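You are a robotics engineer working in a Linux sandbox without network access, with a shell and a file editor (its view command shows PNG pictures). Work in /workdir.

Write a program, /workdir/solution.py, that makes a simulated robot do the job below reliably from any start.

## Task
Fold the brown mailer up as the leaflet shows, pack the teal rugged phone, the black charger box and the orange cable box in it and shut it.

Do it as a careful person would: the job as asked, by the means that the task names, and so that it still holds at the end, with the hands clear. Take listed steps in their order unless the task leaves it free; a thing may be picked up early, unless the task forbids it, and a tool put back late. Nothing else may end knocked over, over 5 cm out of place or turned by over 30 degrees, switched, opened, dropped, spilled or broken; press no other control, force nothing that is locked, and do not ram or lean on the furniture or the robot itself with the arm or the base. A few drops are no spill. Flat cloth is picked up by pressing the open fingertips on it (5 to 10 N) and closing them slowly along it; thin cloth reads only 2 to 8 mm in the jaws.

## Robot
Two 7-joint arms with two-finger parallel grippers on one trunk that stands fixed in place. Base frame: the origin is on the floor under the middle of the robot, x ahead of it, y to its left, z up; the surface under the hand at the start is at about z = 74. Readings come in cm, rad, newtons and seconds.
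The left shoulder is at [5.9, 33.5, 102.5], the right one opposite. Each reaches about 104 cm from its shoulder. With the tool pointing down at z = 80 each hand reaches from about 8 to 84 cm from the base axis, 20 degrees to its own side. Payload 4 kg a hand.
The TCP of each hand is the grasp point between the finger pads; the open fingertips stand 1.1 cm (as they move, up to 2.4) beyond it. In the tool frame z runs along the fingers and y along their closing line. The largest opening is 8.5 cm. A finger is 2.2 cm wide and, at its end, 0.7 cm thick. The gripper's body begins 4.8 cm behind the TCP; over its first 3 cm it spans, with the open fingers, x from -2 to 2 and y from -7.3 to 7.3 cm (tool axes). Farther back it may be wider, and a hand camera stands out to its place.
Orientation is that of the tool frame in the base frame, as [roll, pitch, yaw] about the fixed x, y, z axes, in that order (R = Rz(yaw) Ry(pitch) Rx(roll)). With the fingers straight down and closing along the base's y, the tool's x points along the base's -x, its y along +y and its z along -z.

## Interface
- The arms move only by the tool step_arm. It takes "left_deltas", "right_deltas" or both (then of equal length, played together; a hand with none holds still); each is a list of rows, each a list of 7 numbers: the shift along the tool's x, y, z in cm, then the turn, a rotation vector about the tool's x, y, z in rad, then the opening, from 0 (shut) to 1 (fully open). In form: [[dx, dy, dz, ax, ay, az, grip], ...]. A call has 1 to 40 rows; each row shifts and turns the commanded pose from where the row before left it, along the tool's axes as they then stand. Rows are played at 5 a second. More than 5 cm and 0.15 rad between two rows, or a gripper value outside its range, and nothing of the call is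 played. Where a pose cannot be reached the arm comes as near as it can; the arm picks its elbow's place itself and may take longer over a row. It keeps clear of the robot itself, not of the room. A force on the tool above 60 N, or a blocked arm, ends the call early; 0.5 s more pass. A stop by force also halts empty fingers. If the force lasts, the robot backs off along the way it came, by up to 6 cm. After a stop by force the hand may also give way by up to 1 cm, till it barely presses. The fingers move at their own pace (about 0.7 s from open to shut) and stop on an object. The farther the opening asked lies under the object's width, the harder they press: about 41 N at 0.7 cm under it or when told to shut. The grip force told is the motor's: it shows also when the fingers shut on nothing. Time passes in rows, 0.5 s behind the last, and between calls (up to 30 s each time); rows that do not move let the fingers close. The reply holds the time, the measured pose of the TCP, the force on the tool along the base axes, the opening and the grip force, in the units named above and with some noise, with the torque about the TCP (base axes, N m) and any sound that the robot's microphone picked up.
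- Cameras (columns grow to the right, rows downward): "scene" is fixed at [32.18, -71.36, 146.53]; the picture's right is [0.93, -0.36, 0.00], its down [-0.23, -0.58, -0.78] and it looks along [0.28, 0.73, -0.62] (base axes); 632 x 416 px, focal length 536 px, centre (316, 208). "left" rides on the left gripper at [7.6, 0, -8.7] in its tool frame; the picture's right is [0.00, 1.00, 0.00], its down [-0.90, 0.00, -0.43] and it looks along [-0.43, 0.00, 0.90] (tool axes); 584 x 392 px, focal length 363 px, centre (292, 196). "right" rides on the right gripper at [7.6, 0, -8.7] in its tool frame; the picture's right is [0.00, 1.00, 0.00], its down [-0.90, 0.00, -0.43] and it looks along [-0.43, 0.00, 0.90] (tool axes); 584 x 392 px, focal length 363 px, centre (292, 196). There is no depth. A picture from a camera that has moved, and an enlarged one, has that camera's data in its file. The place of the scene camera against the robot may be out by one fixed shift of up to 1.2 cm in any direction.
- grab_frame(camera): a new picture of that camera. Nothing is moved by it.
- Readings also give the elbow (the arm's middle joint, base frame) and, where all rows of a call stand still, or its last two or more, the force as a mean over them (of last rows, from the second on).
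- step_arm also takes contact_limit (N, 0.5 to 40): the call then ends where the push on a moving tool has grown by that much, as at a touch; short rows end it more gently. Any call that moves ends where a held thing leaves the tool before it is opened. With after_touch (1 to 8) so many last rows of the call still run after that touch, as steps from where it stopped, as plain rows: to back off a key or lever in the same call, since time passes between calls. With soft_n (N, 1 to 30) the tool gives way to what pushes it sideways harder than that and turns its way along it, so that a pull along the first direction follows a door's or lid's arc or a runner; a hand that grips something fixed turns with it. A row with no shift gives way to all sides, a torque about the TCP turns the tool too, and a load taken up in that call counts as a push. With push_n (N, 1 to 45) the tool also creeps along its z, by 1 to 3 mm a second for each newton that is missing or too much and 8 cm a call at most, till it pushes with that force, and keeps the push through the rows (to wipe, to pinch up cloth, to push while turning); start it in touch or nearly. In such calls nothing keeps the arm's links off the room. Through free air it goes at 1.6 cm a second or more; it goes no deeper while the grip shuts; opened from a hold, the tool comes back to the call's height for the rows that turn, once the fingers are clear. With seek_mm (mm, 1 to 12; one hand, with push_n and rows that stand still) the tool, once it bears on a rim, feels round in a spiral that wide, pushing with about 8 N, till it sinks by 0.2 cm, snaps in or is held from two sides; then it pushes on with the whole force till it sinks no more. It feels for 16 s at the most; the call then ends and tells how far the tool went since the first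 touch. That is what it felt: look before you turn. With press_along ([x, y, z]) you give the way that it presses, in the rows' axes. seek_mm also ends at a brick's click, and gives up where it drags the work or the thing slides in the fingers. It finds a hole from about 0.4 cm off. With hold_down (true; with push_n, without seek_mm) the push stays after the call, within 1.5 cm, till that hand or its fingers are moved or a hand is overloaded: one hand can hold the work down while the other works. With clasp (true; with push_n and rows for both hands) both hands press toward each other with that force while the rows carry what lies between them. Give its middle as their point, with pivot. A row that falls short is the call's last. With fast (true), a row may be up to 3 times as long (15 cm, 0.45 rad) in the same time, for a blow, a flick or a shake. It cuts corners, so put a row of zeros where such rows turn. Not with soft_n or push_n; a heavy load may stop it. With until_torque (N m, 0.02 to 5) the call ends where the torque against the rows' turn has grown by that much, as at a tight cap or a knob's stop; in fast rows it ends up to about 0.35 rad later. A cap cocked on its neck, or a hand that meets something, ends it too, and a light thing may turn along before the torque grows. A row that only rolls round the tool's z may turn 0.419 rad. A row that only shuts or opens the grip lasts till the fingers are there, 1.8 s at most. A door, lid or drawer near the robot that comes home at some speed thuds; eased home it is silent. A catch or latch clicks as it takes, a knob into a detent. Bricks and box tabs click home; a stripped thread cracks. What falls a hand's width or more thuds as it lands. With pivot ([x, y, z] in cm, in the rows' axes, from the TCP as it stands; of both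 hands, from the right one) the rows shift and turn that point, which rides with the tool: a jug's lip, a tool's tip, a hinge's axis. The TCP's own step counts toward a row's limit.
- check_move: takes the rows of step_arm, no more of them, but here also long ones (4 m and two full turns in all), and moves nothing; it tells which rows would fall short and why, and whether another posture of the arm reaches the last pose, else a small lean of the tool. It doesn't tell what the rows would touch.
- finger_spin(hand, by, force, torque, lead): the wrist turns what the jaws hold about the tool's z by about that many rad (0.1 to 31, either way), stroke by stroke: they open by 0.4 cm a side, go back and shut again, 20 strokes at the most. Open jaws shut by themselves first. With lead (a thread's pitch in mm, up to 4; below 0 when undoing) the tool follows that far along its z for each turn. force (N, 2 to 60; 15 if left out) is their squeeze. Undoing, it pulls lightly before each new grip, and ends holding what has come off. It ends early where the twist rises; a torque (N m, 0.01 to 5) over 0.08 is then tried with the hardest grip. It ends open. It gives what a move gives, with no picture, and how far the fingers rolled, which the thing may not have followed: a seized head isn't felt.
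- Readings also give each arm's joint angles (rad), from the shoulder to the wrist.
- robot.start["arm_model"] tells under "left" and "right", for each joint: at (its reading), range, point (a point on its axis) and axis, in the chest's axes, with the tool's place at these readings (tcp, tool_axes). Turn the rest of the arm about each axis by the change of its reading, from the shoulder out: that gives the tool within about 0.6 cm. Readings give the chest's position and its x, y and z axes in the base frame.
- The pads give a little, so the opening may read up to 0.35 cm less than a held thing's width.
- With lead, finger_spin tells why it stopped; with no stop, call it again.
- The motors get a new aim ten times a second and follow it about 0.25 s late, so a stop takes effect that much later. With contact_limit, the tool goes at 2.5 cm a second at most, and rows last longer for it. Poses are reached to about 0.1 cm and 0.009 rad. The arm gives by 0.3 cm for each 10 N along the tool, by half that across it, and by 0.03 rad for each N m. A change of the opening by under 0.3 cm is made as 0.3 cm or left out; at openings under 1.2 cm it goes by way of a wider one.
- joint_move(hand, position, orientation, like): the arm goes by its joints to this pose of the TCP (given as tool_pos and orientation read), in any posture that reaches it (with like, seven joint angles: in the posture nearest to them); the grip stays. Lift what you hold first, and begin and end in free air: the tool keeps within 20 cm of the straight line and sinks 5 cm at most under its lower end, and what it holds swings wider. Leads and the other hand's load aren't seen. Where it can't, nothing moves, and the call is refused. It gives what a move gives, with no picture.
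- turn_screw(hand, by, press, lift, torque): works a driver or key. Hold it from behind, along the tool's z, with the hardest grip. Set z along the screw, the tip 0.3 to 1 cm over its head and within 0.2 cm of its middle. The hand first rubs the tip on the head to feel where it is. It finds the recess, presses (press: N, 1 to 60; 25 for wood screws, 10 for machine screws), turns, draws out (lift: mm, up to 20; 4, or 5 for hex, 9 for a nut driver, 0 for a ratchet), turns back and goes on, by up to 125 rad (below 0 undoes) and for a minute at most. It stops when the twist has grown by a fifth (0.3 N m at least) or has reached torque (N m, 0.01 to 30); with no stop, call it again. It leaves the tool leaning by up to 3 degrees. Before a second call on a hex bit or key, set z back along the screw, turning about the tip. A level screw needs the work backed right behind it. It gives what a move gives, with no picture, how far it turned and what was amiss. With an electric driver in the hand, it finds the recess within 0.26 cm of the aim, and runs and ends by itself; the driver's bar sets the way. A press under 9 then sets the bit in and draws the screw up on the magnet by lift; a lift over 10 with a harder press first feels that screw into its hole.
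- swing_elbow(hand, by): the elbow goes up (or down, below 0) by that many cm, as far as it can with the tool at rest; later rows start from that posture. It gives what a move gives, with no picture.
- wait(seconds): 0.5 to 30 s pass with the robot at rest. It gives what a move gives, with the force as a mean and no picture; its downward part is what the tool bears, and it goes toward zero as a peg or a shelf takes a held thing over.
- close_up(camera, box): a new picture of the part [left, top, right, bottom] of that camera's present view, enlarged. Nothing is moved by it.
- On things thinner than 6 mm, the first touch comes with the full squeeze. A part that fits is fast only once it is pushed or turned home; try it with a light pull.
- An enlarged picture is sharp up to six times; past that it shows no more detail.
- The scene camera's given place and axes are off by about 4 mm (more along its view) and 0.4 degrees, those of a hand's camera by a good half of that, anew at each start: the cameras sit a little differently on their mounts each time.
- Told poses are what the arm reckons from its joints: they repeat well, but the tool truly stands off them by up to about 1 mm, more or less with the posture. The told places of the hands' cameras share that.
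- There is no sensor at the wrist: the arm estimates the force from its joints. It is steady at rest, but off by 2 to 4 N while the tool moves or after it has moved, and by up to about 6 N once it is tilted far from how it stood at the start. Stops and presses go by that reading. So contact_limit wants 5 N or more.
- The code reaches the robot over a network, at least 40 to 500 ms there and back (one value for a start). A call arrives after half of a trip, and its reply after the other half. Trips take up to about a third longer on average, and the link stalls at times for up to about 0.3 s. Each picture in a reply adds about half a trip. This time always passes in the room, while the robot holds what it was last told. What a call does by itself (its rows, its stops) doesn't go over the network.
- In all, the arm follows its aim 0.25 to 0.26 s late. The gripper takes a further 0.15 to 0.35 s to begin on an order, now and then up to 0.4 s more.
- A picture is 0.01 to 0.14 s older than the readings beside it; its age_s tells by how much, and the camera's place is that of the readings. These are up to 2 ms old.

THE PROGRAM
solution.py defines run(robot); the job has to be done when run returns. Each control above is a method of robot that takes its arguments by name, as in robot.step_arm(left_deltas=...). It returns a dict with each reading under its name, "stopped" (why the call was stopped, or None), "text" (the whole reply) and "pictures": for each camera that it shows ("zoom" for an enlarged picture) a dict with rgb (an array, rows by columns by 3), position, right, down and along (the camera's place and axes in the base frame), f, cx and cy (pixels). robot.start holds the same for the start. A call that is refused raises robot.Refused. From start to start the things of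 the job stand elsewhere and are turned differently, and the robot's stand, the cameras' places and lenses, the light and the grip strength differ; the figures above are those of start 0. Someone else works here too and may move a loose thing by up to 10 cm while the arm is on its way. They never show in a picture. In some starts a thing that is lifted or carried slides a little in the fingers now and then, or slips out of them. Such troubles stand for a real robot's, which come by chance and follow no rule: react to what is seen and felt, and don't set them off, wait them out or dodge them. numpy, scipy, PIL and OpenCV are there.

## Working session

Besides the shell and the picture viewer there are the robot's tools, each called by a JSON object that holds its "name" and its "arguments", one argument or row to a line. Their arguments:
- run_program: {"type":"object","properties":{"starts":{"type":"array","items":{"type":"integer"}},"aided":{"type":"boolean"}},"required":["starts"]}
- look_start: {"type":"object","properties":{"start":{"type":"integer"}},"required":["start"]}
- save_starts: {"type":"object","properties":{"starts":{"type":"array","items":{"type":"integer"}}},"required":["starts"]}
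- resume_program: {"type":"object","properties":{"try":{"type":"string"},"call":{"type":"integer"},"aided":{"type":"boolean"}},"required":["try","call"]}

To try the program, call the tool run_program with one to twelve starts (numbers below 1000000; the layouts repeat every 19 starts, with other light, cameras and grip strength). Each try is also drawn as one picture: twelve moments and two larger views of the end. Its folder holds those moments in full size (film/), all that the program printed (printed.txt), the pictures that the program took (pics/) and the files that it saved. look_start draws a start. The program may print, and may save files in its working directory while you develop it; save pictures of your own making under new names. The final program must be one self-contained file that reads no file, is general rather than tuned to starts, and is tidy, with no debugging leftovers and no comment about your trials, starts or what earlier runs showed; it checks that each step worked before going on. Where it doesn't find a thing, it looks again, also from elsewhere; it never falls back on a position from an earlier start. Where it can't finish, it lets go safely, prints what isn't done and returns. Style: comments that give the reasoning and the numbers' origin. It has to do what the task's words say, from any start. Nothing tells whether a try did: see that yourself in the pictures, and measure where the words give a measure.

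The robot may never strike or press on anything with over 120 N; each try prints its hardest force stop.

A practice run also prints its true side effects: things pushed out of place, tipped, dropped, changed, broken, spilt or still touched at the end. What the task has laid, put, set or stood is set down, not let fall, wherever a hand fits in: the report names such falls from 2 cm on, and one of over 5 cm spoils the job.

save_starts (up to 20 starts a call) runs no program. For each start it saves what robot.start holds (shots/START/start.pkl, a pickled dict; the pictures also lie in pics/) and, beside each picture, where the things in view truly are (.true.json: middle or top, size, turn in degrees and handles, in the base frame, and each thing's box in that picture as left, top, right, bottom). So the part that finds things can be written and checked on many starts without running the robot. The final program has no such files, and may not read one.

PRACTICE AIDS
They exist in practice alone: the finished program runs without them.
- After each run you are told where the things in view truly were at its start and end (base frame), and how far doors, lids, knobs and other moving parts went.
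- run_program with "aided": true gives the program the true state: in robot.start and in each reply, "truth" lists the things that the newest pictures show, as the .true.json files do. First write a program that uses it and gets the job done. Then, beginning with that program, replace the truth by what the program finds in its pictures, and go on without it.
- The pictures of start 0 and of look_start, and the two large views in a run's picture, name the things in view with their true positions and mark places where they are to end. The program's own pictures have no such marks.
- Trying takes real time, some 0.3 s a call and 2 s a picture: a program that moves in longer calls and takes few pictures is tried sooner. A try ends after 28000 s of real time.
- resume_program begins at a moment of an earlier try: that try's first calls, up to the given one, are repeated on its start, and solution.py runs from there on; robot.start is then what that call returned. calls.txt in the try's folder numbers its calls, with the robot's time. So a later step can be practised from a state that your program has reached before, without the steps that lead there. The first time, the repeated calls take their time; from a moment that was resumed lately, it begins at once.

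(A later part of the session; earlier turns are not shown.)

```bash
cd /workdir && sed -n 1,400p src/d_job.py
```

```text
# ------------------------------------------------------------------------------- the work bench

MIDDLE = 5.0             # the flat blank fits a circle of 25 cm radius about this Y
WALL_TOP = CARD + OUTER  # the height of a finished side wall


def choices(name, *angles):
    return [{name: angle} for angle in angles]


class Bench:
    """What is known of the things on the table, and the skills that all steps share."""

    def __init__(self, robot):
        self.link = Link(robot)
        self.hands = {s: Hand(self.link, s) for s in NAME}
        self.errors = {camera: np.zeros(7) for camera in CAMERA_SPREAD}
        self.state = {'x': 48.0, 'y': 0.0, 'yaw': -90.0}  # the middle of the reach, until the mailer is found
        self.scene, self.views, self.edge = None, [], None
        self.items = {}       # the states of the items on the table
        self.lifted = set()   # the panels that no longer lie flat on the table
        self.brought = set()  # the items that have been carried to the box
        self.packed = set()
        self.holder = None    # the side of the hand that presses the mailer down
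        self.parked = set()   # the sides whose hands are at their watch posts

    @property
    def box(self):
        return Frame(self.state)

    @property
    def worker(self):
        """The free hand's side; of two, that whose shoulder is farther off, as a near wrist has no room."""
        return -self.holder if self.holder else RIGHT if self.state['y'] > -1 else LEFT

    def angle(self, crease):
        return self.state.get(crease, 0.0)

    def use(self, side):
        """The hand of that side, about to leave its watch post."""
        self.parked.discard(side)
        return self.hands[side]

    # ---- looking

    def view(self, camera):
        return View(camera, self.link.call('grab_frame', camera=camera)['pictures'][camera],
                    self.link.read, self.errors[camera])

    def close_view(self, point, span=70):
        """A close-up of the scene camera, `span` cm wide round a point."""
        (u, v), depth = self.scene.project(point)
        width, height = self.scene.size
        zoom = min(1.0, span * self.scene.f / depth / width)
        w, h = width * zoom / 2, height * zoom / 2
        u, v = np.clip(u, w, width - w), np.clip(v, h, height - h)
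        reply = self.link.call('close_up', camera='scene', box=[int(u - w), int(v - h), int(u + w), int(v + h)])
        return View('scene', reply['pictures']['zoom'], self.link.read, self.errors['scene'])

    def watch_pose(self, side, dx=0.0):
        """Beside the mailer and 26 cm up, looking in at it from where the arm is out of the other's way."""
        p = vec(np.clip(self.state['x'], 40, 56) + dx, np.clip(self.state['y'], -10, 10) - 30 * side, TABLE + 26)
        return Pose(p, aim(vec(0, 0.53 * side, -1), -side * Y), 1.0)

    def park(self, side):
        if side not in self.parked:
            hand = self.hands[side]
            try:
                hand.jump(self.watch_pose(side))
            except Snag:
                hand.travel(self.watch_pose(side))
            if hand.pose.grip < 1:
                hand.grip(1.0, hold=0)
            self.parked.add(side)

    def look(self, *guesses, around=False):
        """Find the mailer anew. Each guess is a list of crease settings, of which the best is taken.

        With `around`, or if need be, the free hands also look from further forward and back."""
        for offsets in ((-14, 14), (-7, 7)) if around else ((), (-14, 14)):
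            self.views = []
            for side in self.parked:
                for dx in (*offsets, 0):
                    if offsets:
                        self.hands[side].travel(self.watch_pose(side, dx))
                    self.views.append(self.view(NAME[side]))
            self.views.append(self.close_view(self.box.origin + 4 * Z))
            state, agreed = self.explain(self.state, guesses)
            if agreed < 0.75:
                # Someone may have moved it, but will not have turned it round.
                starts = [start for start in search_mailer(self.views, self.state)
                          if abs(wrap(start['yaw'] - self.state['yaw'])) < 75]
                for other, share in (self.explain(start, guesses) for start in starts):
                    if share > agreed + 0.05:
                        state, agreed = other, share
            if agreed > 0.55:
                break
        if agreed < 0.4:
            raise GiveUp('the mailer is not to be seen as it should be')
        self.state = state

    def explain(self, state, guesses):
        state = fit(self.views, MAILER, state, reaches=(3, 1.5))[0]
        for guess in guesses:
            state = best_match(self.views, MAILER, [{**state, **setting} for setting in guess])
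        # A panel that stands up leans a little more or less with every touch; a flat one stays flat.
        loose = [name for name in ('front', 'back', 'flap', 'left wing', 'right wing') if state.get(name)]
        if state.get('left outer') == state.get('right outer') == 90:
            loose = ['lid'] + [name for name in loose if name not in ('front', 'back')]
        return fit(self.views, MAILER, state, loose)

    def survey(self):
        """Find the blank, the table's edge and the items, and learn how the cameras sit."""
        start = self.link.robot.start
        first = [View(camera, start['pictures'][camera], start, self.errors[camera]) for camera in self.errors]
        self.scene = first[0]
        for dx in (3, 13, -6):
            for side, hand in self.hands.items():
                hand.jump(self.watch_pose(side, dx))
            views = [self.view(camera) for camera in self.errors]
            found = [fit(views, MAILER, state, reaches=(3, 1.5)) for state in search_mailer(views, {})]
            self.state, agreed = max(found, key=lambda result: result[1])
            # The first pictures, from other angles, help unless the blank was moved since.
            before = fit(first, MAILER, self.state, reaches=(3, 1.5))[0]
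            still = np.hypot(before['x'] - self.state['x'], before['y'] - self.state['y']) < 1.2
            self.views = views + (first if still else [])
            self.state, agreed = fit(self.views, MAILER, self.state, reaches=(2.5, 1.5, 0.7, 0.35), calibrate=True)
            self.edge = find_table_edge(views, self.box.origin[0] + 5 * self.box.R[0, 1] - 8)
            if agreed > 0.6 and self.edge:
                break
        else:
            raise GiveUp('the flat mailer was not found')
        self.scan(views, [PHONE, CHARGER, CABLE])

    def scan(self, views, items):
        """Search the table for these items, with more and more pictures from 40 cm above it."""
        for x, y in ((26, 34), (26, 18), (18, 46)):
            for side in self.hands:
                # Shut fingers hide the least.
                p = vec(min(self.edge[0], 32) + x, -y * side, TABLE + 32)
                self.use(side).travel(Pose(p, aim(vec(0, -0.15 * side, -1), -side * Y), 0.0))
                views = [*views, self.view(NAME[side])]
            # The mailer hides what is behind it, and its shady inside would pass for black or orange.
            masked = [view.without(MAILER.solids(self.state)) for view in views]
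            for item in items:
                self.items[item] = self.items.get(item) or self.spot_item(masked, item)
            if all(self.items[item] for item in items):
                break
        for side in self.hands:
            self.park(side)

    def spot_item(self, views, item):
        """Where the item lies on the table, or None. The phone's screen is not taken for the black box."""
        starts = search_item(views, item, self.edge[0])
        if item is CHARGER and self.items.get(PHONE):
            starts = [start for start in starts if np.linalg.norm(Frame(start).origin - Frame(self.items[PHONE]).origin) > 4]
        found = [fit(views, item, {**start, 'yaw': start['yaw'] + k}) for start in starts for k in (0, 60, 120)]
        state, agreed = max(found, key=lambda result: result[1] * (coloured_share(views, item, result[0]) > 0.25))
        return state if agreed > 0.6 and coloured_share(views, item, state) > 0.25 else None

    # ---- holding the mailer down

    def holds(self, side, point):
        """Whether that hand presses on the mailer at this point."""
        hand = self.hands[side]
        return self.holder == side and hand.force[2] > 15 and np.linalg.norm(self.box.local(hand.tip) - point) < 1.8

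    def pin(self, side, x, y, push=-Z):
        """Hold the mailer down with the shut fingertips on its floor."""
        self.hold_mailer(side, vec(x, y, 0.6), 0.38, push)

    def pin_wall(self):
        """Hold the packed box down by the top of a side wall.

        The hand leans just enough for the lid to pass it. Friction is 0.5, so its sloping tip
        would slide off the wall's edge unless it also pressed a little inward."""
        side = -self.worker
        self.hold_mailer(side, vec(10.3 * side, -1, WALL_TOP - 0.3), 0.36, -Z - 0.15 * side * X)

    def hold_mailer(self, side, point, lean, push):
        if self.holds(side, point):
            return
        self.unpin()
        hand = self.use(side)
        spot = self.box.tip(point + 0.7 * Z, aim(vec(-lean * side, 0, -1), side * X))
        hand.travel(spot.drawn_back(14).shifted(self.box.R @ vec(10 * side, -2, 3)), spot.drawn_back(10))
        hand.move(spot)
        if not hand.lower(1.6):
            raise Snag('the finger found nothing to press on')
        # With 30 N the table and the finger together bear 25 N sideways; lifting an edge takes up to 20.
        # Card that jerks under the finger can double the force, so more would reach the robot's 60 N stop.
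        hand.hold_down(30, self.box.R @ push)
        self.holder = side
        self.look()
        if not self.holds(side, point):
            raise Snag('the mailer was not where the finger came down')

    def unpin(self):
        if self.holder:
            hand, self.holder = self.hands[self.holder], None
            hand.lift_off(-6 * hand.pose.R[:, 2])
            hand.move(hand.pose.drawn_back(6), hand.pose.drawn_back(10).shifted(self.box.R @ vec(12 * hand.side, -2, 2)))
            self.park(hand.side)

    def clear_hands(self):
        """Set down what is carried, open the fingers a little and take both hands straight back and away."""
        for side in sorted(self.hands, key=lambda s: s == self.holder):
            hand = self.hands[side]
            if side not in self.parked:
                try:
                    hand.sync()
                    if hand.load:
                        hand.load = None
                        hand.lower(12, limit=8, step=0.5)
                    hand.grip(min(1.0, hand.width / OPENING + 0.12))
                    hand.move(hand.pose.drawn_back(7), step=2)
                    hand.move(hand.pose.shifted(max(0, TABLE + 22 - hand.tip[2]) * Z + self.box.R @ vec(8 * side, 0, 0)))
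                    self.park(side)
                except Snag as snag:
                    print(f'While clearing the hands: {snag}')
        self.holder = None

    def step(self, name, action, check, tries=4):
        """Do the action until the check finds it done."""
        def attempt(part):
            try:
                return part()
            except Snag as snag:
                print(f'{name}: {snag}')
                self.clear_hands()

        for _ in range(tries):
            attempt(action)
            if attempt(check):
                return
        raise GiveUp(f'{name} did not work')

    # ---- laying the blank square

    def best_place(self, depth):
        """The square place `depth` cm from the table's edge, as central as the items leave room for."""
        edge, slope = self.edge
        swings = abs(wrap(slope - 90 - self.state['yaw'])) > 40

        def cost(state):
            crowding = 0.0
            for item, found in self.items.items():
                if found:
                    x, y, _ = (np.array([Frame(state).local(corner) for corner in item.solids(found)[0]])).T
                    # The side flaps and the finger that lifts them; the ears, the lid and its wings.
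                    gap = np.minimum(np.maximum(abs(x) - 25.5, abs(y) - 8), np.maximum(abs(x) - 16, abs(y - 8) - 21))
                    if swings:
                        gap = np.hypot(x, y - MIDDLE) - 25
                    crowding += max(0, 1.5 - gap.min())
            return abs(state['y']) + 5 * crowding

        return min(({'x': edge + depth - y * np.tan(np.radians(slope)), 'y': y, 'yaw': slope - 90}
                    for y in np.arange(-10, 10.1, 1.0)), key=cost)

    def slide_to(self, goal):
        """Slide the mailer under a fingertip of each hand."""
        self.unpin()
        # The hands keep to their own sides through a turn of 75 degrees; more takes another stroke.
        angle = np.clip(wrap(goal['yaw'] - self.state['yaw']), -75, 75)
        start, end = (Frame(state).origin + MIDDLE * Frame(state).R[:, 1] for state in (self.state, goal))
        # The tips grip little better than the table, so the card follows only 0.6 of their way.
        # They start early and end late to make up for it, by the 2 cm that the panels have room for.
        way = abs(angle) / 3 + np.linalg.norm(end - start)
        lead, states = min(0.3, 2 / way), []
        for t in np.linspace(-lead, 1 + lead, int(min(34, way)) + 6):
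            # A wide turn is made mostly at the goal, where there is room for it.
            turned, shifted = (t * abs(t), min(1, 2 * t)) if abs(angle) > 40 else (t, t)
            yaw = self.state['yaw'] + angle * turned
            x, y, _ = start + (end - start) * shifted - MIDDLE * turn(Z, yaw)[:, 1]
            states.append({'x': x, 'y': y, 'yaw': yaw})
        # The table rubs at the pressed panel's corners, so only a press on the outermost small
        # panels has the leverage to turn the blank: side flaps, front ears, wings or the lid's flap.
        spots = [vec(19.5 * s, 0, 0) for s in NAME]
        if not self.angle('front'):
            spots += [vec(x * s, y, 0) for s in NAME for x, y in ((12, -8.5), (11.3, 19), (0, 26))]
        rows = {}
        for side in self.hands:
            hand = self.use(side)
            spot = max(spots, key=lambda spot: -side * (turn(Z, self.state['yaw'] + angle / 2) @ spot)[1])
            # Leaning and turned a little, the shut fingers touch with one corner only, and so can swivel.
            # Near the robot and far from it they lean more, which keeps the wrist within the arm's span.
            tips = np.array([Frame(state).origin + Frame(state).R @ spot for state in states])
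            pitch = 0.3 * ramp(tips[:, 0].max(), 68, 80) - 0.4 * ramp(tips[:, 0].min(), 38, 22)
            R = aim(vec(pitch, 0.18 * side, -1), vec(0.5, -side, 0))
            path = [Pose(tip - R[:, 2] * tip_reach(0), R, 0.0) for tip in tips]
            hand.travel(path[0].shifted(vec(0, -5 * side, 16)), path[0].shifted(6 * Z))
            hand.move(path[0].shifted(1.4 * Z))
            hand.lower(1.5)
            # The stop leaves 0.15 cm of air, and the arm gives 0.3 cm for 10 N: this presses with 10 N.
            height = (hand.pose.p - path[0].p)[2] - 0.5
            rows[side] = [pose.shifted(height * Z) for pose in path]
        self.link.call('step_arm', **self.hands[LEFT].rows(rows[LEFT]), **self.hands[RIGHT].rows(rows[RIGHT]))
        self.state.update(states[len(states) * 3 // 4])  # a guess, for the next look to start from
        for side, hand in self.hands.items():
            hand.sync()
            hand.move(hand.pose.shifted(6 * Z), hand.pose.shifted(vec(0, -5 * side, 16)))
        for side in self.hands:
            self.park(side)

    def square_up(self, depth, leeway):
        def there():
            return (abs(self.state['x'] - goal['x']) < leeway and abs(self.state['y'] - goal['y']) < 3
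                    and abs(wrap(self.state['yaw'] - goal['yaw'])) < 6)

        def check():
            self.look()
            return there()

        goal = self.best_place(depth)
        if not there():
            self.step('laying the blank square', lambda: self.slide_to(goal), check, 9)


# -------------------------------------------------------------------------------------- the job

LID_HINGE = Crease((0, FLOOR_Y + 0.04, CARD / 2 + BACK), Y)  # its angles count from the level, like the back wall's


def ear_crease(side, wall_angle, radius=3.0):
    """A back ear's crease, `radius` cm up the back wall."""
    wall = Crease((EAR_X * side, FLOOR_Y, CARD / 2), Y)
    return Crease(wall.at(wall_angle, radius, 0), side * X, wall.normal(wall_angle)), wall.along(wall_angle)


class Job(Bench):
    """The leaflet's steps. A crease keeps about 0.6 of a bend beyond 12 degrees, and 0.65 if the bend
    is held for some seconds; so each is bent to about 150 degrees to stay at a right angle."""

    def lift_edge(self, hand, name, crease, length, camera, overlap=1.0):
        """Raise a flat panel: a pad on the table presses into its free edge and lifts it by friction.

        Each cm of overlap presses with 13 N. The panel falls back to 18 degrees, which lets a finger
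        in under it. Returns the tool's axes."""
        R = aim(-Z - 0.12 * crease.flat, camera)

        def pad(angle, radius, height):
            return self.box.pad(crease.point * (1, 1, 0) + radius * crease.along(angle) + height * Z, R, 0.6, crease.flat)

        hand.travel(pad(0, length + 0.8, 9))
        for radius in length - overlap - vec(0, 0.3, 0.6):
            if name in self.lifted:
                break
            hand.move(pad(0, length + 0.7, 0.6))
            hand.lower(1.2, limit=5, step=0.2)
            table = 0.6 + (hand.pose.p - pad(0, length, 0.6).p)[2]
            hand.move(pad(0, radius, table - 0.12), step=0.6)
            hand.move(*[pad(a, radius, table + 0.6 * np.sin(np.radians(a))) for a in (3, 6, 10, 15, 21, 28, 35, 42)])
            if hand.force @ self.box.R @ crease.flat > 4:
                self.lifted.add(name)
            hand.move(pad(0, length + 0.8, 3.2))
        if name not in self.lifted:
            raise Snag('the edge kept sliding off the finger')
        return R

    # ---- front and back walls

    def pin_flat_blank(self):
        """Returns the working hand."""
        # The finger that lifts the front wall needs table 14 cm before the floor's middle; any more
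        # margin would be taken from the room behind the lid.
        self.square_up(16, 1.5)
        side = self.worker
        # The arm is soft sideways, so it is braced against that lift beforehand, with 6 N or so.
        self.pin(-side, -2 * side, 3, -Z - 0.3 * Y)
        return self.use(side)

    def fold_front_wall(self):
        hand = self.pin_flat_blank()
        box, s = self.box, hand.side
        # The lift pushes nearly in line with the holder, so that the blank doesn't turn.
        # This crease is the longest, and needs the most friction.
        R = self.lift_edge(hand, 'front', Crease((3 * s, -FLOOR_Y, CARD / 2), -Y), FRONT, -s * X, overlap=1.5)
        wall = Crease((7.5 * s, -FLOOR_Y, CARD / 2), -Y)

        def push(angle):
            # Leaning outward keeps this hand clear of the holder while the wall passes over the floor.
            leant = aim(vec(-s * (0.1 + 0.3 * ramp(angle, 40, 130)), 0.1, -1), -s * X)
            return box.pad(wall.at(angle, 5.8) + leant[:, 2] if angle <= 90 else wall.at(angle, 4.8), leant, 0.6, -Y)

        hand.move(box.pad(vec(7.5 * s, -12.8, 0.7), R, 0.6, -Y),
                  *map(push, (14, 22, 30, 42, 56, 72, 90, 105, 120, 132, 140, 156)), hold=7)
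        hand.move(*map(push, (135, 120, 100, 90)),
                  *[push(90).shifted(box.R @ vec(x * s, y, z)) for x, y, z in ((0, -1, 0), (1, -1, 4), (12, 9, 15))])
        # The ears were bent back against the side flaps meanwhile, and keep some of that.
        self.state.update({'front': 85, 'left front ear': -13, 'right front ear': -13})
        self.park(s)

    def front_wall_stands(self):
        self.look(choices('front', 85, 70, 55, 35, 18, 0))
        return self.angle('front') > 70

    def fold_back_wall(self):
        """The back wall has no free edge, so it is turned by an ear, lid and all."""
```

```bash
cd /workdir && sed -n 400,800p src/d_job.py
```

```text
        """The back wall has no free edge, so it is turned by an ear, lid and all."""
        hand = self.pin_flat_blank()
        box, s, out = self.box, hand.side, hand.side * X
        flat = Crease((EAR_X * s, 8.6, CARD / 2), out)
        self.lift_edge(hand, f'{NAME[s]} back ear', flat, EAR, Y)
        # Leaning towards the lid keeps the hand off the table later on; far out, the arm is too short for much.
        lean = 0.58 - 0.2 * ramp(self.state['x'], 48, 53)

        def axes(wall_angle, ear_angle):
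            ear, up = ear_crease(s, wall_angle)
            return aim(-ear.along(ear_angle) - lean * up, up)

        def hold(wall_angle, ear_angle, grip=0.0, depth=2.8, radius=3.0):
            ear = ear_crease(s, wall_angle, radius)[0]
            return box.tip(ear.at(ear_angle, depth, 0), axes(wall_angle, ear_angle), grip)

        leant, ear = axes(0, 75), ear_crease(s, 0)[0]
        hand.move(box.pad(vec(15.3 * s, 8.3, 1), leant, 0.5, out),
                  *[box.pad(flat.at(angle, 5) + leant[:, 2], leant, 0.5, out) for angle in (22, 30, 42, 56, 70)],
                  box.pad(ear.at(75, 3.8), leant, 0.3, out), box.pad(ear.at(75, 2.8), leant, 0.2, out))
        hand.move(hold(0, 75), hold=0.4)
        hand.pinch()
        self.unpin()
        # The ear is straightened on the way, which keeps the hand off the table and the lid.
        hand.move(*[hold(*angles) for angles in ((10, 70), (20, 62), (30, 54), (45, 42), (60, 30), (75, 18), (90, 8),
                                                 (105, -2), (120, -10), (135, -16), (152, -28))], hold=7)
        hand.move(hold(130, -14), hold(115, -6), hold(100, 0), hold(85, 5))
        hand.grip(0.4, hold=0.4)
        hand.move(hold(85, 5, 0.4, depth=8, radius=6), hold(85, 5, 0.4, depth=12, radius=12))
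        self.state.update({'back': 85, f'{NAME[s]} back ear': 5, f'{NAME[-s]} back ear': -13})
        self.park(s)

    def back_wall_stands(self):
        self.look(choices('back', 85, 70, 55, 35, 18, 0))
        return self.angle('back') > 70

    # ---- ears and side walls

    def fold_ears(self, side):
        # With the lid up, the mailer can go to 47 cm from the robot, where the wrists have the most room.
        if not self.holder:
            self.square_up(np.clip(48.5 - self.edge[0], 14, 26), 3)
        self.pin(-side, -3 * side, -1)
        hand, box = self.use(side), self.box
        # At the back the hand leans out from under the lid's wing.
        for f, name, fingers in ((1, 'back', vec(-0.65 * side, 0.35, -1)), (-1, 'front', vec(-0.15 * side, 0, -1))):
            R, ear = aim(fingers, side * X), Crease((EAR_X * side, FLOOR_Y * f, 3.4), side * X, -f * Y)

            def push(angle):
                # Past a right angle the wall gives way outward, by about 1.2 cm at the end.
                point = ear.at(angle, 4) + f * Y * max(0, angle - 100) / 50
                # The corner of the shut fingers touches, not their middle.
                return box.tip(point - R[:, :2] @ ((1.1, 0.75) * np.clip(4 * ear.normal(angle) @ R[:, :2], -1, 1)), R)

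            hand.travel(box.tip(vec(19 * side, 6 * f, 9), R))
            # The finger goes wide round the ear's end, which lies up to 2.5 cm out if its wall leans.
            hand.move(box.tip(vec(18 * side, 11.3 * f, 3.4), R), box.tip(vec(13.5 * side, 11.3 * f, 3.4), R),
                      *map(push, (-35, *range(0, 141, 20), 152, 160)), hold=2)
            hand.move(*map(push, (145, 125, 112)), push(112).drawn_back(6))
            self.state[f'{NAME[side]} {name} ear'] = 90
        hand.move(box.tip(vec(22 * side, 0, 16), box.R.T @ hand.pose.R))
        self.park(side)

    def erect_walls(self, s):
        """Creasing the ears leaves the front and back walls leaning out; push them upright."""
        hand, box = self.use(s), self.box
        front, back = aim(vec(-0.15 * s, 0, -1), s * X), aim(vec(-0.7 * s, -0.1, -1), s * X)
        way = [(front, 7, -10.5, 4.5), (front, 7, -6.5, 4.5), (front, 7, -9, 5), (front, 12, -9, 10),
               (back, 19, 0, 13), (back, 18, 15, 13), (back, 12, 15, 13), (back, 12, 8, 13), (back, 12, 5.4, 13),
               (back, 12, 8.5, 13), (back, 19, 8.5, 13), (back, 22, 0, 16)]
        hand.travel(box.tip(vec(16 * s, -11, 13), front), box.tip(vec(7 * s, -11, 9), front))
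        hand.move(*[box.tip(vec(x * s, y, z), R) for R, x, y, z in way])
        self.state.update(front=87, back=87)
        self.park(s)

    def ears_are_in(self, side):
        ears = [f'{NAME[side]} {wall} ear' for wall in ('front', 'back')]
        self.look(choices('front', 85, 75, 65), choices('back', 85, 75, 65), *[choices(ear, 90, 45, 10, -13) for ear in ears],
                  around=True)
        return all(self.angle(ear) > 60 for ear in ears)

    def stand_side_flap(self, hand):
        """Raise a side flap so that it stays in the air, and break its two close creases."""
        box, side, out = self.box, hand.side, hand.side * X
        wall = Crease((FLOOR_X * side, 0, CARD / 2), out)
        R = self.lift_edge(hand, f'{hand.name} flap', wall.next(0, OUTER + TOP / 2), INNER + TOP / 2, -Y)

        def push(outer, inner, overlap=0.9):
            """A pad behind the flap's end, with its outer strip and the two others bent by these angles."""
            return box.pad(wall.next(outer, OUTER + TOP / 2).at(inner, INNER) + overlap * R[:, 2], R, 0.6, out)

        def pad(x, z):
            return box.pad(vec(x * side, 0, z), R, 0.6, out)

        hand.move(pad(23.6, 0.15), push(0, 10), push(0, 20), push(3, 32), push(12, 36), push(25, 36), push(40, 34),
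                  push(55, 30, 1.2), push(70, 25, 1.5), push(86, 20, 1.5),
                  # A crease gives way at 15 degrees, and the first one to do so would take the whole
                  # fold. A push 1.5 cm from them has 1.4 times the leverage on the lower one.
                  pad(9.4, 9.8), pad(9.6, 8.6), pad(8.9, 8.4), pad(8.2, 7.9), pad(8.9, 8.4), pad(10.3, 9),
                  pad(14, 10), pad(21, 9), pad(22, 13))

    def fold_side_wall(self, side):
        self.link.heard = ''
        self.pin(-side, -3.5 * side, -1)
        # The ears rise into the side wall's way if the front or back wall leans by more than 6 degrees.
        for _ in range(3):
            if min(self.angle('front'), self.angle('back')) < 85:
                self.erect_walls(side)
                self.look(choices('front', 87, 80, 72), choices('back', 87, 80, 72))
        hand, box, R = self.use(side), self.box, aim(vec(0, 0.08, -1), -Y)

        def fork(x, z, grip=0.73, lean=0):
            """The inner pad at (x, z), then leant outward about the wall's foot."""
            foot, tilt = vec(FLOOR_X * side, -0.3, 0), turn(side * Y, lean)
            return box.pad(foot + tilt @ vec((x - FLOOR_X) * side, 0, z), tilt @ R, grip, -side * X)

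        if self.angle(f'{hand.name} inner') < 40:
            self.stand_side_flap(hand)
            # The inner finger rolls the flap's end over, which also brings the wall upright.
            hand.move(*[fork(*way) for way in ((22, 13), (21.5, 7.5), (19, 7.5), (17, 9), (14, 10.5), (10.8, 11),
                                               (9.3, 10.7), (7.7, 9.8), (6.5, 8.4), (6, 6.9), (6.1, 5.5))])
        else:
            # A wall that did not lock has sprung out by 40 degrees, curled; it is taken as it leans.
            hand.travel(fork(6.1, 16, 0.62, 40))
            hand.move(fork(6.1, 8, 0.62, 40), *[fork(6.1, 5.3, 0.62, lean) for lean in (40, 30, 20, 10, 0)], step=1.5)
        self.state.update(self.side_wall(side, 50, 50, 50))
        hand.move(*[fork(6.4, z) for z in (4.2, 3, 1.8, 0.7)])
        for grip in (0.5, 0.35, 0.25, 0.17, 0, 0.3):
            hand.move(box.tip(vec(9.5 * side, -0.3, 0.7), R, grip), hold=0.4)
        hand.move(box.tip(vec(9.5 * side, -0.3, 12), R, 0.3))
        # If the squeeze has not snapped the two tabs into the floor's slots, a push on the top does.
        if 'click' not in self.link.heard:
            hand.move(box.tip(vec(9.45 * side, -0.5, 12), R), box.tip(vec(9.45 * side, -0.5, WALL_TOP + 1), R))
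            hand.lower(1.6)
            hand.press(25, seconds=1.6)
            hand.lift_off(4 * Z)
        hand.move(box.tip(vec(22 * side, -5, 16), R))
        self.state.update(self.side_wall(side, 90, 90, 90), front=89, back=89)
        self.park(side)

    @staticmethod
    def side_wall(side, *angles):
        return {f'{NAME[side]} {strip}': angle for strip, angle in zip(('outer', 'top', 'inner'), angles)}

    def side_wall_is_locked(self, side):
        self.look([self.side_wall(side, *angles) for angles in
                   ((0, 0, 0), (0, 5, 12), (45, 20, 12), (50, 50, 50), (50, 30, 75), (90, 90, 90))])
        return 'click' in self.link.heard and self.angle(f'{NAME[side]} outer') > 80

    # ---- packing

    def recheck(self, hand, item, state):
        """The item's exact place, from the hand above it."""
        self.views = [self.view(hand.name).without(MAILER.solids(self.state))]
        state, agreed = fit(self.views, item, state, reaches=(2.5, 1.5, 0.7, 0.35))
        if agreed < 0.55:
            raise Snag(f'the {item.name} is no longer where it was')
        return state

    def pick(self, item):
        """Take the item from the table, across its width. Returns the hand and its pitch against the item."""
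        narrow, wide = item.width / OPENING, min(1.0, (item.width + 2.5) / OPENING)

        def grasp(above):
            place = Frame(state)
            way = np.sign(place.R[:, 1] @ turn(Z, hand.away(place.origin)) @ X)
            return hand.within_reach(place.tip((item.held_at + above) * Z, aim(-Z, way * Y), narrow))._replace(grip=wide)

        # From here on its place counts as unknown, so that after any mishap it is searched for.
        state = self.items.pop(item)
        hand = self.use(LEFT if state['y'] > self.state['y'] else RIGHT)
        # It is checked from 13 cm above and again from 5 cm, as someone may move it meanwhile.
        for above in (13, 5):
            hand.travel(grasp(above))
            state = self.recheck(hand, item, state)
        hand.travel(grasp(0).shifted(4 * Z))
        hand.move(grasp(0), step=0.5, contact_limit=10)
        if hand.pose.p[2] > grasp(0).p[2] + 0.6:
            raise Snag(f'a finger came down on the {item.name}')
        hand.grip((item.width - 1) / OPENING, hold=0.8)
        if abs(hand.width - item.width) > 0.4:
            raise Snag(f'the {item.name} is not in the fingers')
        hand.load = item
        pitch = np.degrees(np.arcsin(hand.pose.R[2, 0]))
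        # Up and out, so that the gripper passes the lid's wings, which reach 14 cm to the sides.
        out = max(0, 24 - hand.side * self.box.local(hand.tip)[0])
        hand.move(hand.pose.shifted(3 * Z), hand.pose.shifted(self.box.R @ vec(out * hand.side, -2, 8.5)))
        return hand, pitch

    def pack(self, item, x, y, floor, across):
        """Lay the item at (x, y) on a surface `floor` cm high, lengthwise or across the box."""
        self.unpin()
        if not self.items.get(item):
            self.look()
            self.scan([*self.views, self.view('scene')], [item])
        if not self.items[item]:
            if item not in self.brought:
                raise GiveUp(f'the {item.name} was not found')
            # It left the fingers over the box and is nowhere on the table, so it lies inside.
            self.packed.add(item)
            return
        hand, pitch = self.pick(item)
        s = hand.side

        def carry(x, y, z):
            R = aim(-Z, -Y if across else s * X) @ turn(Y, pitch)
            return self.box.tip(vec(x, y, z + item.held_at), R, item.width / OPENING)._replace(grip=hand.pose.grip)

        hand.travel(carry(23 * s, -5, 8.5))
        # If its place is taken, the one opposite is free.
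        for x in (x, x, -x):
            self.look()
            self.brought.add(item)
            # It comes in from the front, since the lid's wings still stand out at the back.
            hand.travel(carry(x, -4, 8.5))
            hand.move(carry(x, -1.3, 7.5), carry(x, y, floor + 2.5), hold=0.4)
            hand.lower(floor + 2.6, limit=8, step=0.3)
            self.look()
            miss = self.box.local(hand.tip) - vec(x, y, floor + item.held_at)
            # Spread round the phone, the fingers' links meet the walls up to 1.4 cm before it is down.
            if np.linalg.norm(miss[:2]) < 2 and miss[2] < 1.6:
                break
            hand.move(hand.pose.shifted((9.5 - hand.tip[2] + TABLE) * Z), step=2)
        else:
            raise Snag(f'the {item.name} would not go into its place')
        hand.load = None
        self.packed.add(item)
        hand.move(hand.pose.shifted(0.1 * Z)._replace(grip=(item.width + 0.6) / OPENING), hold=0.8)
        hand.move(hand.pose.shifted(5 * Z), step=2)
        hand.move(*[hand.pose.shifted(self.box.R @ way) for way in (vec(0, -1.5, 3), vec(0, -5.5, 5), vec(22 * s, -5.5, 8))])
        self.park(s)

    def is_packed(self, item):
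        """Whether it was in the fingers until it was seen and felt to lie in its place."""
        self.look()
        return item in self.packed

    # ---- the lid

    def lid_grip(self, side, lid, flap, radius, grip):
        """The tool from above on the flap's middle, `radius` cm from its crease."""
        crease = LID_HINGE.next(lid, LID)
        # The deep grip needs the flap's room between the fingers; the shallow one leans to spare the wrist.
        R = aim(-crease.along(flap) - (0.3 if radius < 0 else 0.55) * side * X, side * X)
        return self.box.tip(crease.at(flap, radius, 0) + 1.5 * side * X, R, grip)

    @property
    def lid_angle(self):
        return self.angle('back') + self.angle('lid')

    def take_lid(self, side, radius):
        hand = self.use(side)
        grasp = self.lid_grip(side, self.lid_angle, self.angle('flap'), radius, 0.7)
        above = grasp.drawn_back(9 - radius)
        hand.travel(above.shifted(self.box.R @ vec(10 * side, -2, 0)), above)
        hand.move(grasp)
        hand.pinch()
        return hand

    def leave_lid(self, hand):
        hand.grip(0.4, hold=0.4)
        hand.move(hand.pose.drawn_back(9), hand.pose.drawn_back(9).shifted(self.box.R @ vec(12 * hand.side, -2, 0)))
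        self.park(hand.side)

    def fold_wing(self, side):
        """The other hand holds the lid by its flap: the packed box would slide at 1 N."""
        holder, hand, box, lid = self.take_lid(-side, -1), self.use(side), self.box, self.lid_angle
        wing = Crease(LID_HINGE.at(lid, 6.5, 0) + WING_X * side * X, side * X, LID_HINGE.normal(lid))
        R = aim(vec(-side, 0.1, -0.7), side * X)

        def push(angle):
            return box.tip(wing.at(angle, 4, CARD / 2 + 0.75 * abs(wing.normal(angle) @ R[:, 1])), R)

        hand.travel(box.tip(wing.at(-25, 12) + 4 * Z, R))
        hand.move(*map(push, (-35, 0, 20, 40, 60, 80, 100, 120, 135, 148, 160)), hold=4)
        hand.move(*map(push, (148, 135, 115, 95)), push(95).shifted(box.R @ vec(14 * side, 0, 7)))
        self.state[f'{NAME[side]} wing'] = 90
        self.park(side)
        self.leave_lid(holder)

    def wing_is_in(self, side):
        self.look(choices(f'{NAME[side]} wing', 0, 30, 55, 75, 90))
        return self.angle(f'{NAME[side]} wing') > 80

    def bend_flap(self):
        """Bend the flap to 75 degrees, of which it keeps 36. The lid leans back meanwhile, to keep it unbent."""
        self.pin_wall()
        s, lid = self.worker, self.lid_angle
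        hand = self.take_lid(s, 2)
        hand.move(*[self.lid_grip(s, lid - flap / 6, flap, 2, 0) for flap in (15, 30, 45, 60, 75)], hold=0.6)
        hand.move(self.lid_grip(s, lid - 4, 55, 2, 0), self.lid_grip(s, lid - 1, 36, 2, 0))
        if hand.width < 0.15:
            raise Snag('the flap slid out of the fingers')
        self.state['flap'] = 36
        self.leave_lid(hand)

    def flap_is_bent(self):
        """Whether it stayed in the fingers through the bend, and no picture shows it straight again."""
        self.look()
        return self.angle('flap') > 18

    def tuck_flap(self, hand, axes):
        """One finger of the open hand bends the flap in while it brings the lid down; the other ends the job."""
        s, box, grip = hand.side, self.box, 0.85
        hinge = Crease(LID_HINGE.point - 1.5 * s * X, Y)
        lid, flap = self.lid_angle, min(36, self.angle('flap'))

        def on_flap(lid, flap):
            return hinge.next(lid, LID).at(flap, 3.6)

        def lead(share):
            """Until the flap is level it is the finger's outer side that touches it."""
            angle, bend = lid + share * (148 - lid), flap + share * (45 - flap)
            return box.pad(on_flap(angle, bend) + 0.75 * ramp(angle + bend, 185, 165) * Y, axes(), grip, -Y)

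        def straddle(lid, flap, gap=0.0):
            """The front pad on the flap and the rear fingertip `gap` cm over the lid."""
            front, span = on_flap(lid, flap), grip * OPENING + 0.7
            offset = front - hinge.at(lid, 0, CARD / 2 + gap)
            across = offset @ hinge.normal(lid)
            line = -across * hinge.normal(lid) - np.sqrt(span ** 2 - across ** 2) * hinge.along(lid)
            return box.pad(front, axes(line[2] / line[1]), grip, -Y)

        behind = lead(0).shifted(-1.3 * box.R @ hinge.normal(lid + flap))
        hand.travel(behind.shifted(box.R @ vec(14 * s, 1, 5.5)), behind.shifted(box.R @ vec(s, 1, 4.5)))
        hand.move(behind, *map(lead, np.linspace(0.12, 1, 8)), step=2.5)
        # At 32 degrees over the box the flap's edge swings in clear of the front wall.
        hand.move(*[box.pad(on_flap(148, bend), axes(), grip, -Y) for bend in (60, 75, 90, 100)],
                  straddle(149, 112, 0.2), straddle(155, 111), straddle(160, 108), step=0.7)
        R = box.R.T @ hand.pose.R
        rear = box.local(hand.pose.p) + R[:, 2] * tip_reach(grip) + R[:, 1] * np.sign(R[1, 1]) * grip * OPENING / 2
        hand.move(box.pad(rear, R, 1.0, Y), hold=0.4)
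        hand.move(*[box.pad(hinge.at(angle, radius), R, 1.0, Y) for angle, radius in ((165, 4.8), (172, 5.6), (177, 6.5), (180, 7))],
                  step=0.5)
        hand.move(hand.pose.shifted(Z), step=0.3)
        hand.move(hand.pose.shifted(4 * Z), step=1)

    def shut_lid(self):
        def axes(slope=0.0):
            return aim(vec(-0.2 * s, slope, -1), s * X)

        self.pin_wall()
        s, box = self.worker, self.box
        hand = self.use(s)
        # A lid that stays lower than 20 degrees over the box has its flap in already.
        if self.lid_angle < 160:
            self.tuck_flap(hand, axes)
        else:
            hand.travel(box.tip(vec(14 * s, -4, 16), axes()))
        # Press it home at its front edge, long enough for its crease to set.
        hand.move(box.tip(vec(0, -4, 12), axes()))
        if not hand.lower(7, limit=10, step=0.5):
            raise Snag('the lid was not under the finger')
        hand.press(15, seconds=7)
        hand.move(hand.pose.shifted(2 * Z), step=0.4)
        hand.lift_off(2 * Z)
        hand.move(hand.pose.shifted(box.R @ vec(16 * s, 0, 8)))
        self.state.update(lid=90, flap=90)
        self.park(s)
        self.unpin()

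    def lid_is_shut(self):
        self.look([{'lid': lid, 'flap': flap} for lid in (0, 30, 55) for flap in (35, 65)]
                  + [{'lid': lid, 'flap': 90} for lid in (65, 80, 90)])
        return self.angle('lid') > 85

    def steps(self):
        """The leaflet's steps in their order, each with its action and its check."""
        def both(name, action, check, first):
            return [(name.format(NAME[s]), partial(action, s), partial(check, s)) for s in (first, -first)]

        # The three don't fit side by side with room for the fingers, so the boxes go across the phone.
        on_phone = CARD + PHONE.height
        places = {PHONE: (0, -0.3, CARD, False), CHARGER: (-3.2, 0, on_phone, True), CABLE: (3.2, 0, on_phone, True)}
        return [('folding up the front wall', self.fold_front_wall, self.front_wall_stands),
                ('folding up the back wall', self.fold_back_wall, self.back_wall_stands),
                *both('folding in the {} ears', self.fold_ears, self.ears_are_in, RIGHT),
                *both('locking the {} wall', self.fold_side_wall, self.side_wall_is_locked, LEFT),
                *[(f'packing the {item.name}', partial(self.pack, item, *place), partial(self.is_packed, item))
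                  for item, place in places.items()],
                *both('folding in the {} wing', self.fold_wing, self.wing_is_in, RIGHT),
                ('bending the flap', self.bend_flap, self.flap_is_bent),
                ('shutting the lid', self.shut_lid, self.lid_is_shut)]


def run(robot):
    job = Job(robot)
    steps = job.steps()
    try:
        job.survey()
        while steps:
            job.step(*steps[0])
            steps.pop(0)
    except (GiveUp, Snag) as trouble:
        print(f'Stopped: {trouble}. Not done: {", ".join(name for name, _, _ in steps)}.')
    finally:
        job.clear_hands()
```

```bash
cd /workdir && cat src/dbg.py off.py ed.py sm.sh lg.sh res.py ends.py src/xr.py src/x3.py
```

```text
# ---- dev only
import pickle,os,time
np.set_printoptions(precision=2,suppress=True,linewidth=220)
import builtins,sys,traceback
LOG=open('log.txt','w',buffering=1)
def print(*a):
    builtins.print(*a,file=LOG)
    if str(a[0]).startswith('Stopped'): builtins.print(str(a[0])[:120])
TR={}; FRESH=set(); JOB=[]; NV=[0]
_call=Link.call
def call(self,control,**k):
    r=_call(self,control,**k); self.n=getattr(self,'n',0)+1
    if 'truth' in r:
        FRESH.clear()
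        for t in r['truth']: TR[t['name']]=t; FRESH.add(t['name']); t['n']=self.n
    if control in('step_arm','joint_move'):
        f=sys._getframe(1); w=[]
        while f:
            if f.f_code.co_name not in('play','move','travel','call','<lambda>','step','run') and 'solution' in f.f_code.co_filename: w.append(f.f_code.co_name)
            f=f.f_back
        B=JOB[0].box; o=''
        for h in JOB[0].hands.values():
            if h.name+'_deltas' in k or k.get('hand')==h.name or JOB[0].holder==h.side: o+=f" {h.name[0].upper()}{B.local(h.tip).round(1)} F{(B.R.T@vec(*r[h.name+'_ft_force'])).round(0)} w{h.width:.2f}"
        print(f"   . {self.n} t{r['t']:.0f} {'<'.join(w[:2])}{o}",(r['stopped'] or '')[:12])
    notes=[l[:130] for l in r.get('text','').split('\n') if any(w in l for w in('reach','leant','stopped')) and 'as much as' not in l and 'hardest' not in l]
    if notes: print('   NOTE',self.n,notes)
    if r.get('heard'): print('   heard',self.n,r['heard'])
    return r
Link.call=call
TN={'front':'front wall','back':'back wall','lid':'lid','flap':'tuck flap'}
for _s in('left','right'): TN.update({f'{_s} outer':f'{_s} outer wall',f'{_s} top':f'{_s} wall top',f'{_s} inner':f'{_s} inner wall',f'{_s} front ear':f'{_s} front ear',f'{_s} back ear':f'{_s} back ear',f'{_s} wing':f'{_s} lid wing'})
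_vi=View.__init__
def vi(self,camera,picture,read,error):
    _vi(self,camera,picture,read,error); self.raw=(camera,picture,{k:v for k,v in read.items() if k not in('pictures','truth')})
View.__init__=vi
def short(n): return ''.join(w[0] for w in n.split()) if ' ' in n else n
def report(job,tag,extra=''):
    s=job.state; n=job.link.n; m=TR.get('brown mailer'); o=f"#{n} t{job.link.read['t']:.0f} {tag} ({s['x']:.1f} {s['y']:.1f} {s['yaw']:.0f})"
    if m and n-m['n']<6: o+=f" err {s['x']-m['centre'][0]:.1f} {s['y']-m['centre'][1]:.1f} {wrap(s['yaw']-m['yaw']):.0f}"
    last=job.__dict__.setdefault('_last',{})
    for k,v in TN.items():
        t=TR.get('brown mailer '+v); t=t['now'] if t and n-t['n']<6 else None; e=s.get(k,0); le,lt=last.get(k,(0,0))
        if abs(e-le)>3 or (t is not None and abs(t-lt)>2):
            o+=f" {short(k)}={e:.0f}"+('' if t is None else f"/{t:.0f}"); last[k]=(e,lt if t is None else t)
    print(o,extra)
def dump(job,tag,views,**k):
    NV[0]+=1
    pickle.dump(dict(tag=tag,views=[v.raw for v in views],errors=job.errors,state=dict(job.state),edge=job.edge,truth=dict(TR),n=job.link.n,**k),open(f'look{NV[0]:02d}.pkl','wb'))
_ex=Bench.explain; AG=[0]
def ex(*a,**k):
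    r=_ex(*a,**k); AG[0]=max(AG[0],r[1]); return r
Bench.explain=ex
_look=Bench.look
def look(self,*g,**k):
    before=dict(self.state); AG[0]=0
    try: _look(self,*g,**k)
    finally: dump(self,'look',self.views,before=before,guesses=g); report(self,'look',f'q{AG[0]:.2f}')
Bench.look=look
_spot=Bench.spot_item
def spot(self,views,item):
    r=_spot(self,views,item); t=TR.get(item.name)
    if item is CHARGER or not r: dump(self,'item',views,item=item.name)
    print('  ',item.name[:6],r and np.round([r['x'],r['y'],r['yaw']],1),r and t and np.round([r['x']-t['centre'][0],r['y']-t['centre'][1],wrap(2*(r['yaw']-t['yaw']))/2],1)); return r
Bench.spot_item=spot
_rc=Job.recheck
def rc(self,hand,item,state):
    r=None
    try: r=_rc(self,hand,item,state); return r
    finally:
        dump(self,'hover',self.views,item=item.name,start=state); t=TR.get(item.name); f,q=fit(self.views,item,state,reaches=(2.5,1.5,.7,.35))
        print('   hover',item.name[:6],f'q{q:.2f}',np.round([f[k]-state[k] for k in('x','y','yaw')],1),t and np.round([f['x']-t['centre'][0],f['y']-t['centre'][1],wrap(2*(f['yaw']-t['yaw']))/2],1))
Job.recheck=rc
_survey=Bench.survey
def survey(self):
    try: _survey(self)
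    finally: dump(self,'survey',self.views); report(self,'survey',self.edge and np.round(self.edge,1))
Bench.survey=survey

_mv=Hand.move
def mv(self,*a,**k):
    r=_mv(self,*a,**k)
    if k.get('hold',0)>=2 and 'truth' in self.link.robot.start:
        JOB[0].close_view(JOB[0].box.origin+4*Z,40); print('   HOLD',*[f"{short(k)}={TR['brown mailer '+v]['now']:.0f}" for k,v in TN.items() if 'brown mailer '+v in FRESH and abs(TR['brown mailer '+v]['now'])>2])
    return r
Hand.move=mv
_run=run
def run(robot):
    try: _run(robot)
    except Exception: print(traceback.format_exc()[-700:]); builtins.print('FAILED',repr(sys.exc_info()[1]))
_ji=Job.__init__
def ji(self,robot): JOB.append(self); _ji(self,robot)
Job.__init__=ji
"""offline helpers for look pickles"""
import pickle,glob,sys,numpy as np,cv2
np.set_printoptions(precision=2,suppress=True,linewidth=220)
for f in('a_shapes','b_vision','c_motion','d_job'): exec(open(f'/workdir/src/{f}.py').read())
def load(f):
    d=pickle.load(open(f,'rb')); d['V']=[View(c,p,r,d['errors'][c]) for c,p,r in d['views']]; return d
def overlay(d,things,out='/tmp/m.png',views=None,scale=1,cols=3):
    ims=[]
    for v,(c,p,r) in zip(d['V'],d['views']):
        im=np.ascontiguousarray(p['rgb']).copy(); im=(im*(0.6+0.4*v.open[...,None])).astype(np.uint8); im=cv2.resize(im,None,fx=scale,fy=scale,interpolation=cv2.INTER_CUBIC)
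        for (shape,st),col in zip(things,[(0,255,0),(255,0,255),(255,255,0),(0,255,255)]*5):
            for s in shape.solids(st):
                px=(v.project(s[len(s)//2:] if shape is MAILER else s)[0]+.5)*scale-.5
                cv2.polylines(im,[np.int32(np.clip(px,-3000,3000)*16) if shape is MAILER else cv2.convexHull(np.int32(np.clip(px,-3000,3000)*16))],True,col,1,cv2.LINE_AA,4)
        c=np.zeros((int(416*scale),int(632*scale),3),np.uint8); h,w=min(im.shape[0],c.shape[0]),min(im.shape[1],c.shape[1]); c[:h,:w]=im[:h,:w]; ims.append(c)
    if views is not None: ims=[ims[i] for i in views]
    cols=min(cols,len(ims))
    while len(ims)%cols: ims.append(ims[0]*0)
    im=np.vstack([np.hstack(ims[i:i+cols]) for i in range(0,len(ims),cols)])
    if out: cv2.imwrite(out,im[...,::-1])
    return im
class Ed:
    def __init__(s,n): s.p=f'/workdir/src/{n}.py' if '/' not in n else n; s.s=open(s.p).read()
    def __enter__(s): return s
    def __exit__(s,t,*a):
        if t is None: open(s.p,'w').write(s.s)
    def rep(s,a,b):
        assert s.s.count(a)==1,(s.s.count(a),a); s.s=s.s.replace(a,b)
    def between(s,a,b,new):
        i=s.s.index(a); j=s.s.index(b,i); s.s=s.s[:i]+new+s.s[j:]
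#!/bin/bash
# sm.sh RUN : the messages of each start
for d in runs/$1_start*; do echo "== ${d##*_start}"; if [ -f $d/log.txt ]; then grep -v '^   \|^#' $d/log.txt; else cat $d/printed.txt; fi | cut -c1-${2:-170}; done
#!/bin/bash
# lg.sh run start [from] : the log without the move lines
grep -v '^   \. \|HOLD\|NOTE' runs/$1_start$2/log.txt | tail -n +${3:-1} | cut -c1-${4:-150}
"""res.py RUN START CALL [holder] -> src/xr.py: resume(robot) gives a Job in the state of the last look at or before CALL"""
import sys,pickle,glob,re,numpy as np
run,start,call=sys.argv[1],sys.argv[2],int(sys.argv[3]); holder=int(sys.argv[4]) if len(sys.argv)>4 else None
D=[pickle.load(open(f,'rb')) for f in sorted(glob.glob(f'/workdir/runs/{run}_start{start}/look*.pkl'))]
d=[d for d in D if d['n']<=call][-1]; s=[d for d in D if d['tag']=='survey'][0]['truth']
items={k:dict(x=s[n]['centre'][0],y=s[n]['centre'][1],yaw=s[n]['yaw']) for k,n in(('PHONE','teal rugged phone'),('CHARGER','black charger box'),('CABLE','orange cable box')) if n in s}
f=lambda o:{k:round(float(v),2) for k,v in o.items()}
open('/workdir/src/xr.py','w').write(f'''
def resume(robot):
    r=robot.wait(seconds=0.5)
    class P:
        def __getattr__(s,k): return getattr(robot,k)
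    p=P(); p.start={{**robot.start,**r}}
    job=Job(p); job.link.n={call}+1
    for k,v in { {k:np.round(v,3).tolist() for k,v in d['errors'].items()} }.items(): job.errors[k][:]=v
    job.state={f(d['state'])}; job.edge={tuple(map(float,d['edge']))}
    job.items={{{', '.join(f'{k}:{f(v)}' for k,v in items.items())}}}
    job.holder={holder}; job.parked={{s for s in NAME if s!=job.holder}}
    if job.holder: job.hands[job.holder].pose=job.hands[job.holder].pose._replace(grip=0.)
    job.scene=job.view('scene'); return job
def angles(job,*names):
    job.close_view(job.box.origin+4*Z,40); return ' '.join(f"{{short(k)}}={{TR['brown mailer '+TN[k]]['now']:.0f}}" for k in names if 'brown mailer '+TN[k] in FRESH)
def go(job,a,b=None):
    try:
        for st in job.steps()[a:b]: job.step(*st); print('DONE',st[0])
    except (GiveUp,Snag) as t: print('Stopped:',t)
def run(robot):
    try: main(resume(robot))
    except Exception: print(traceback.format_exc()[-700:]); builtins.print('FAILED',repr(sys.exc_info()[1]))
''')
print(d['n'],f(d['state']))
"""ends.py RUN : for each start, the open packed box (hand camera picture before the wings) and the end"""
import sys,glob,json,re
import numpy as np
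from PIL import Image,ImageDraw
run=sys.argv[1]; ds=sorted(glob.glob(f'runs/{run}_start*'),key=lambda d:int(d.split('start')[1]))
W=Image.new('RGB',(1500,250*((len(ds)+2)//3)))
for i,d in enumerate(ds):
    zs=sorted(glob.glob(d+'/pics/*_zoom.png'),key=lambda f:int(f.split('/')[-1].split('_')[0]))
    for j,z in enumerate((zs[-5],zs[-1])):
        n=int(z.split('/')[-1].split('_')[0])
        c=[f for k in (1,2) for f in glob.glob(f'{d}/pics/{n-k:03d}_*.png') if 'zoom' not in f]
        im=Image.open(c[0] if c else z).convert('RGB'); w,h=im.size
        im=im.crop((w//2-150,0,w//2+150,300)).resize((250,250)).rotate(180)
        ImageDraw.Draw(im).text((4,4),d.split('start')[1],fill='yellow'); W.paste(im,(500*(i%3)+250*j,250*(i//3)))
W.save('/tmp/m.png')

def resume(robot):
    r=robot.wait(seconds=0.5)
    class P:
        def __getattr__(s,k): return getattr(robot,k)
    p=P(); p.start={**robot.start,**r}
    job=Job(p); job.link.n=61+1
    for k,v in {'scene': [-0.4, 0.003, 1.33, -0.062, 0.436, -0.042, 0.069], 'left': [-0.169, -0.172, 0.307, 0.064, -0.124, -0.117, 0.107], 'right': [0.095, -0.052, 0.26, -0.348, -0.195, 0.012, -0.021]}.items(): job.errors[k][:]=v
    job.state={'x': 46.87, 'y': 7.89, 'yaw': 268.95}; job.edge=(30.75, 0.0)
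    job.items={}
    job.holder=None; job.parked={s for s in NAME if s!=job.holder}
    if job.holder: job.hands[job.holder].pose=job.hands[job.holder].pose._replace(grip=0.)
    job.scene=job.view('scene'); return job
def angles(job,*names):
    job.close_view(job.box.origin+4*Z,40); return ' '.join(f"{short(k)}={TR['brown mailer '+TN[k]]['now']:.0f}" for k in names if 'brown mailer '+TN[k] in FRESH)
def go(job,a,b=None):
    try:
        for st in job.steps()[a:b]: job.step(*st); print('DONE',st[0])
    except (GiveUp,Snag) as t: print('Stopped:',t)
def run(robot):
    try: main(resume(robot))
    except Exception: print(traceback.format_exc()[-700:]); builtins.print('FAILED',repr(sys.exc_info()[1]))

def main(job):
    s=RIGHT; side=LEFT
    def pin(y=3,lean=.38,roll=0,force=38,brace=.3):
        job.unpin(); job.look() if not job.parked^{LEFT,RIGHT} else None
        hand=job.use(side); spot=job.box.tip(vec(2*side,y,1.4),aim(vec(-lean*side,roll,-1),side*X))
        hand.travel(spot.drawn_back(8)); hand.move(spot); hand.lower(1.6); hand.hold_down(force,job.box.R@(-Z-brace*Y))
    def off():
        h=job.hands[side]; h.lift_off(-5*h.pose.R[:,2])
    def lift(overlap=1.5,slow=False):
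        hand=job.use(s); crease=Crease((3*s,-FLOOR_Y,CARD/2),-Y); R=aim(-Z-.12*crease.flat,-s*X); length=FRONT
        pad=lambda a,r,h: job.box.pad(crease.point*(1,1,0)+r*crease.along(a)+h*Z,R,.6,crease.flat)
        if hand.tip[2]>TABLE+6: hand.travel(pad(0,length+.8,9))
        hand.move(pad(0,length+.7,.6)); hand.lower(1.2,limit=5,step=.2)
        table=.6+(hand.pose.p-pad(0,length,.6).p)[2]; r=length-overlap; tag='press'
        try:
            hand.move(pad(0,r,table-.12),step=.2 if slow else .6); tag='lift'
            hand.move(*[pad(a,r,table+.6*np.sin(np.radians(a))) for a in ((1,2,3,4,5,6,7,8,9,10) if slow else (3,6,10))]); tag='out'
            F=(job.box.R.T@hand.force).round(0)
            hand.move(pad(0,length+.8,1.5)); return f'ok{F[1:]}'
        except Snag: hand.sync(); hand.move(pad(0,length+.8,1.5)); return 'STOP-'+tag
    for name,pk,lk in (('base',{},{}),('slow',{},dict(slow=True)),('y0',dict(y=-1),{}),('corner',dict(roll=.15),{}),('upright',dict(lean=.2),{}),('ov1',{},dict(overlap=1.0))):
        out=[]; on=False
        for i in range(5):
            if not on: pin(**pk); on=True
            job.close_view(job.box.origin,50); m=TR['brown mailer']; job.state.update(x=m['centre'][0],y=m['centre'][1],yaw=m['yaw'])
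            out.append(lift(**lk))
            if 'STOP' in out[-1]: job.hands[side].sync(); off(); on=False
        if on: off()
        print('X',name,*out,round(job.state['x'],1),angles(job,'front'))
```

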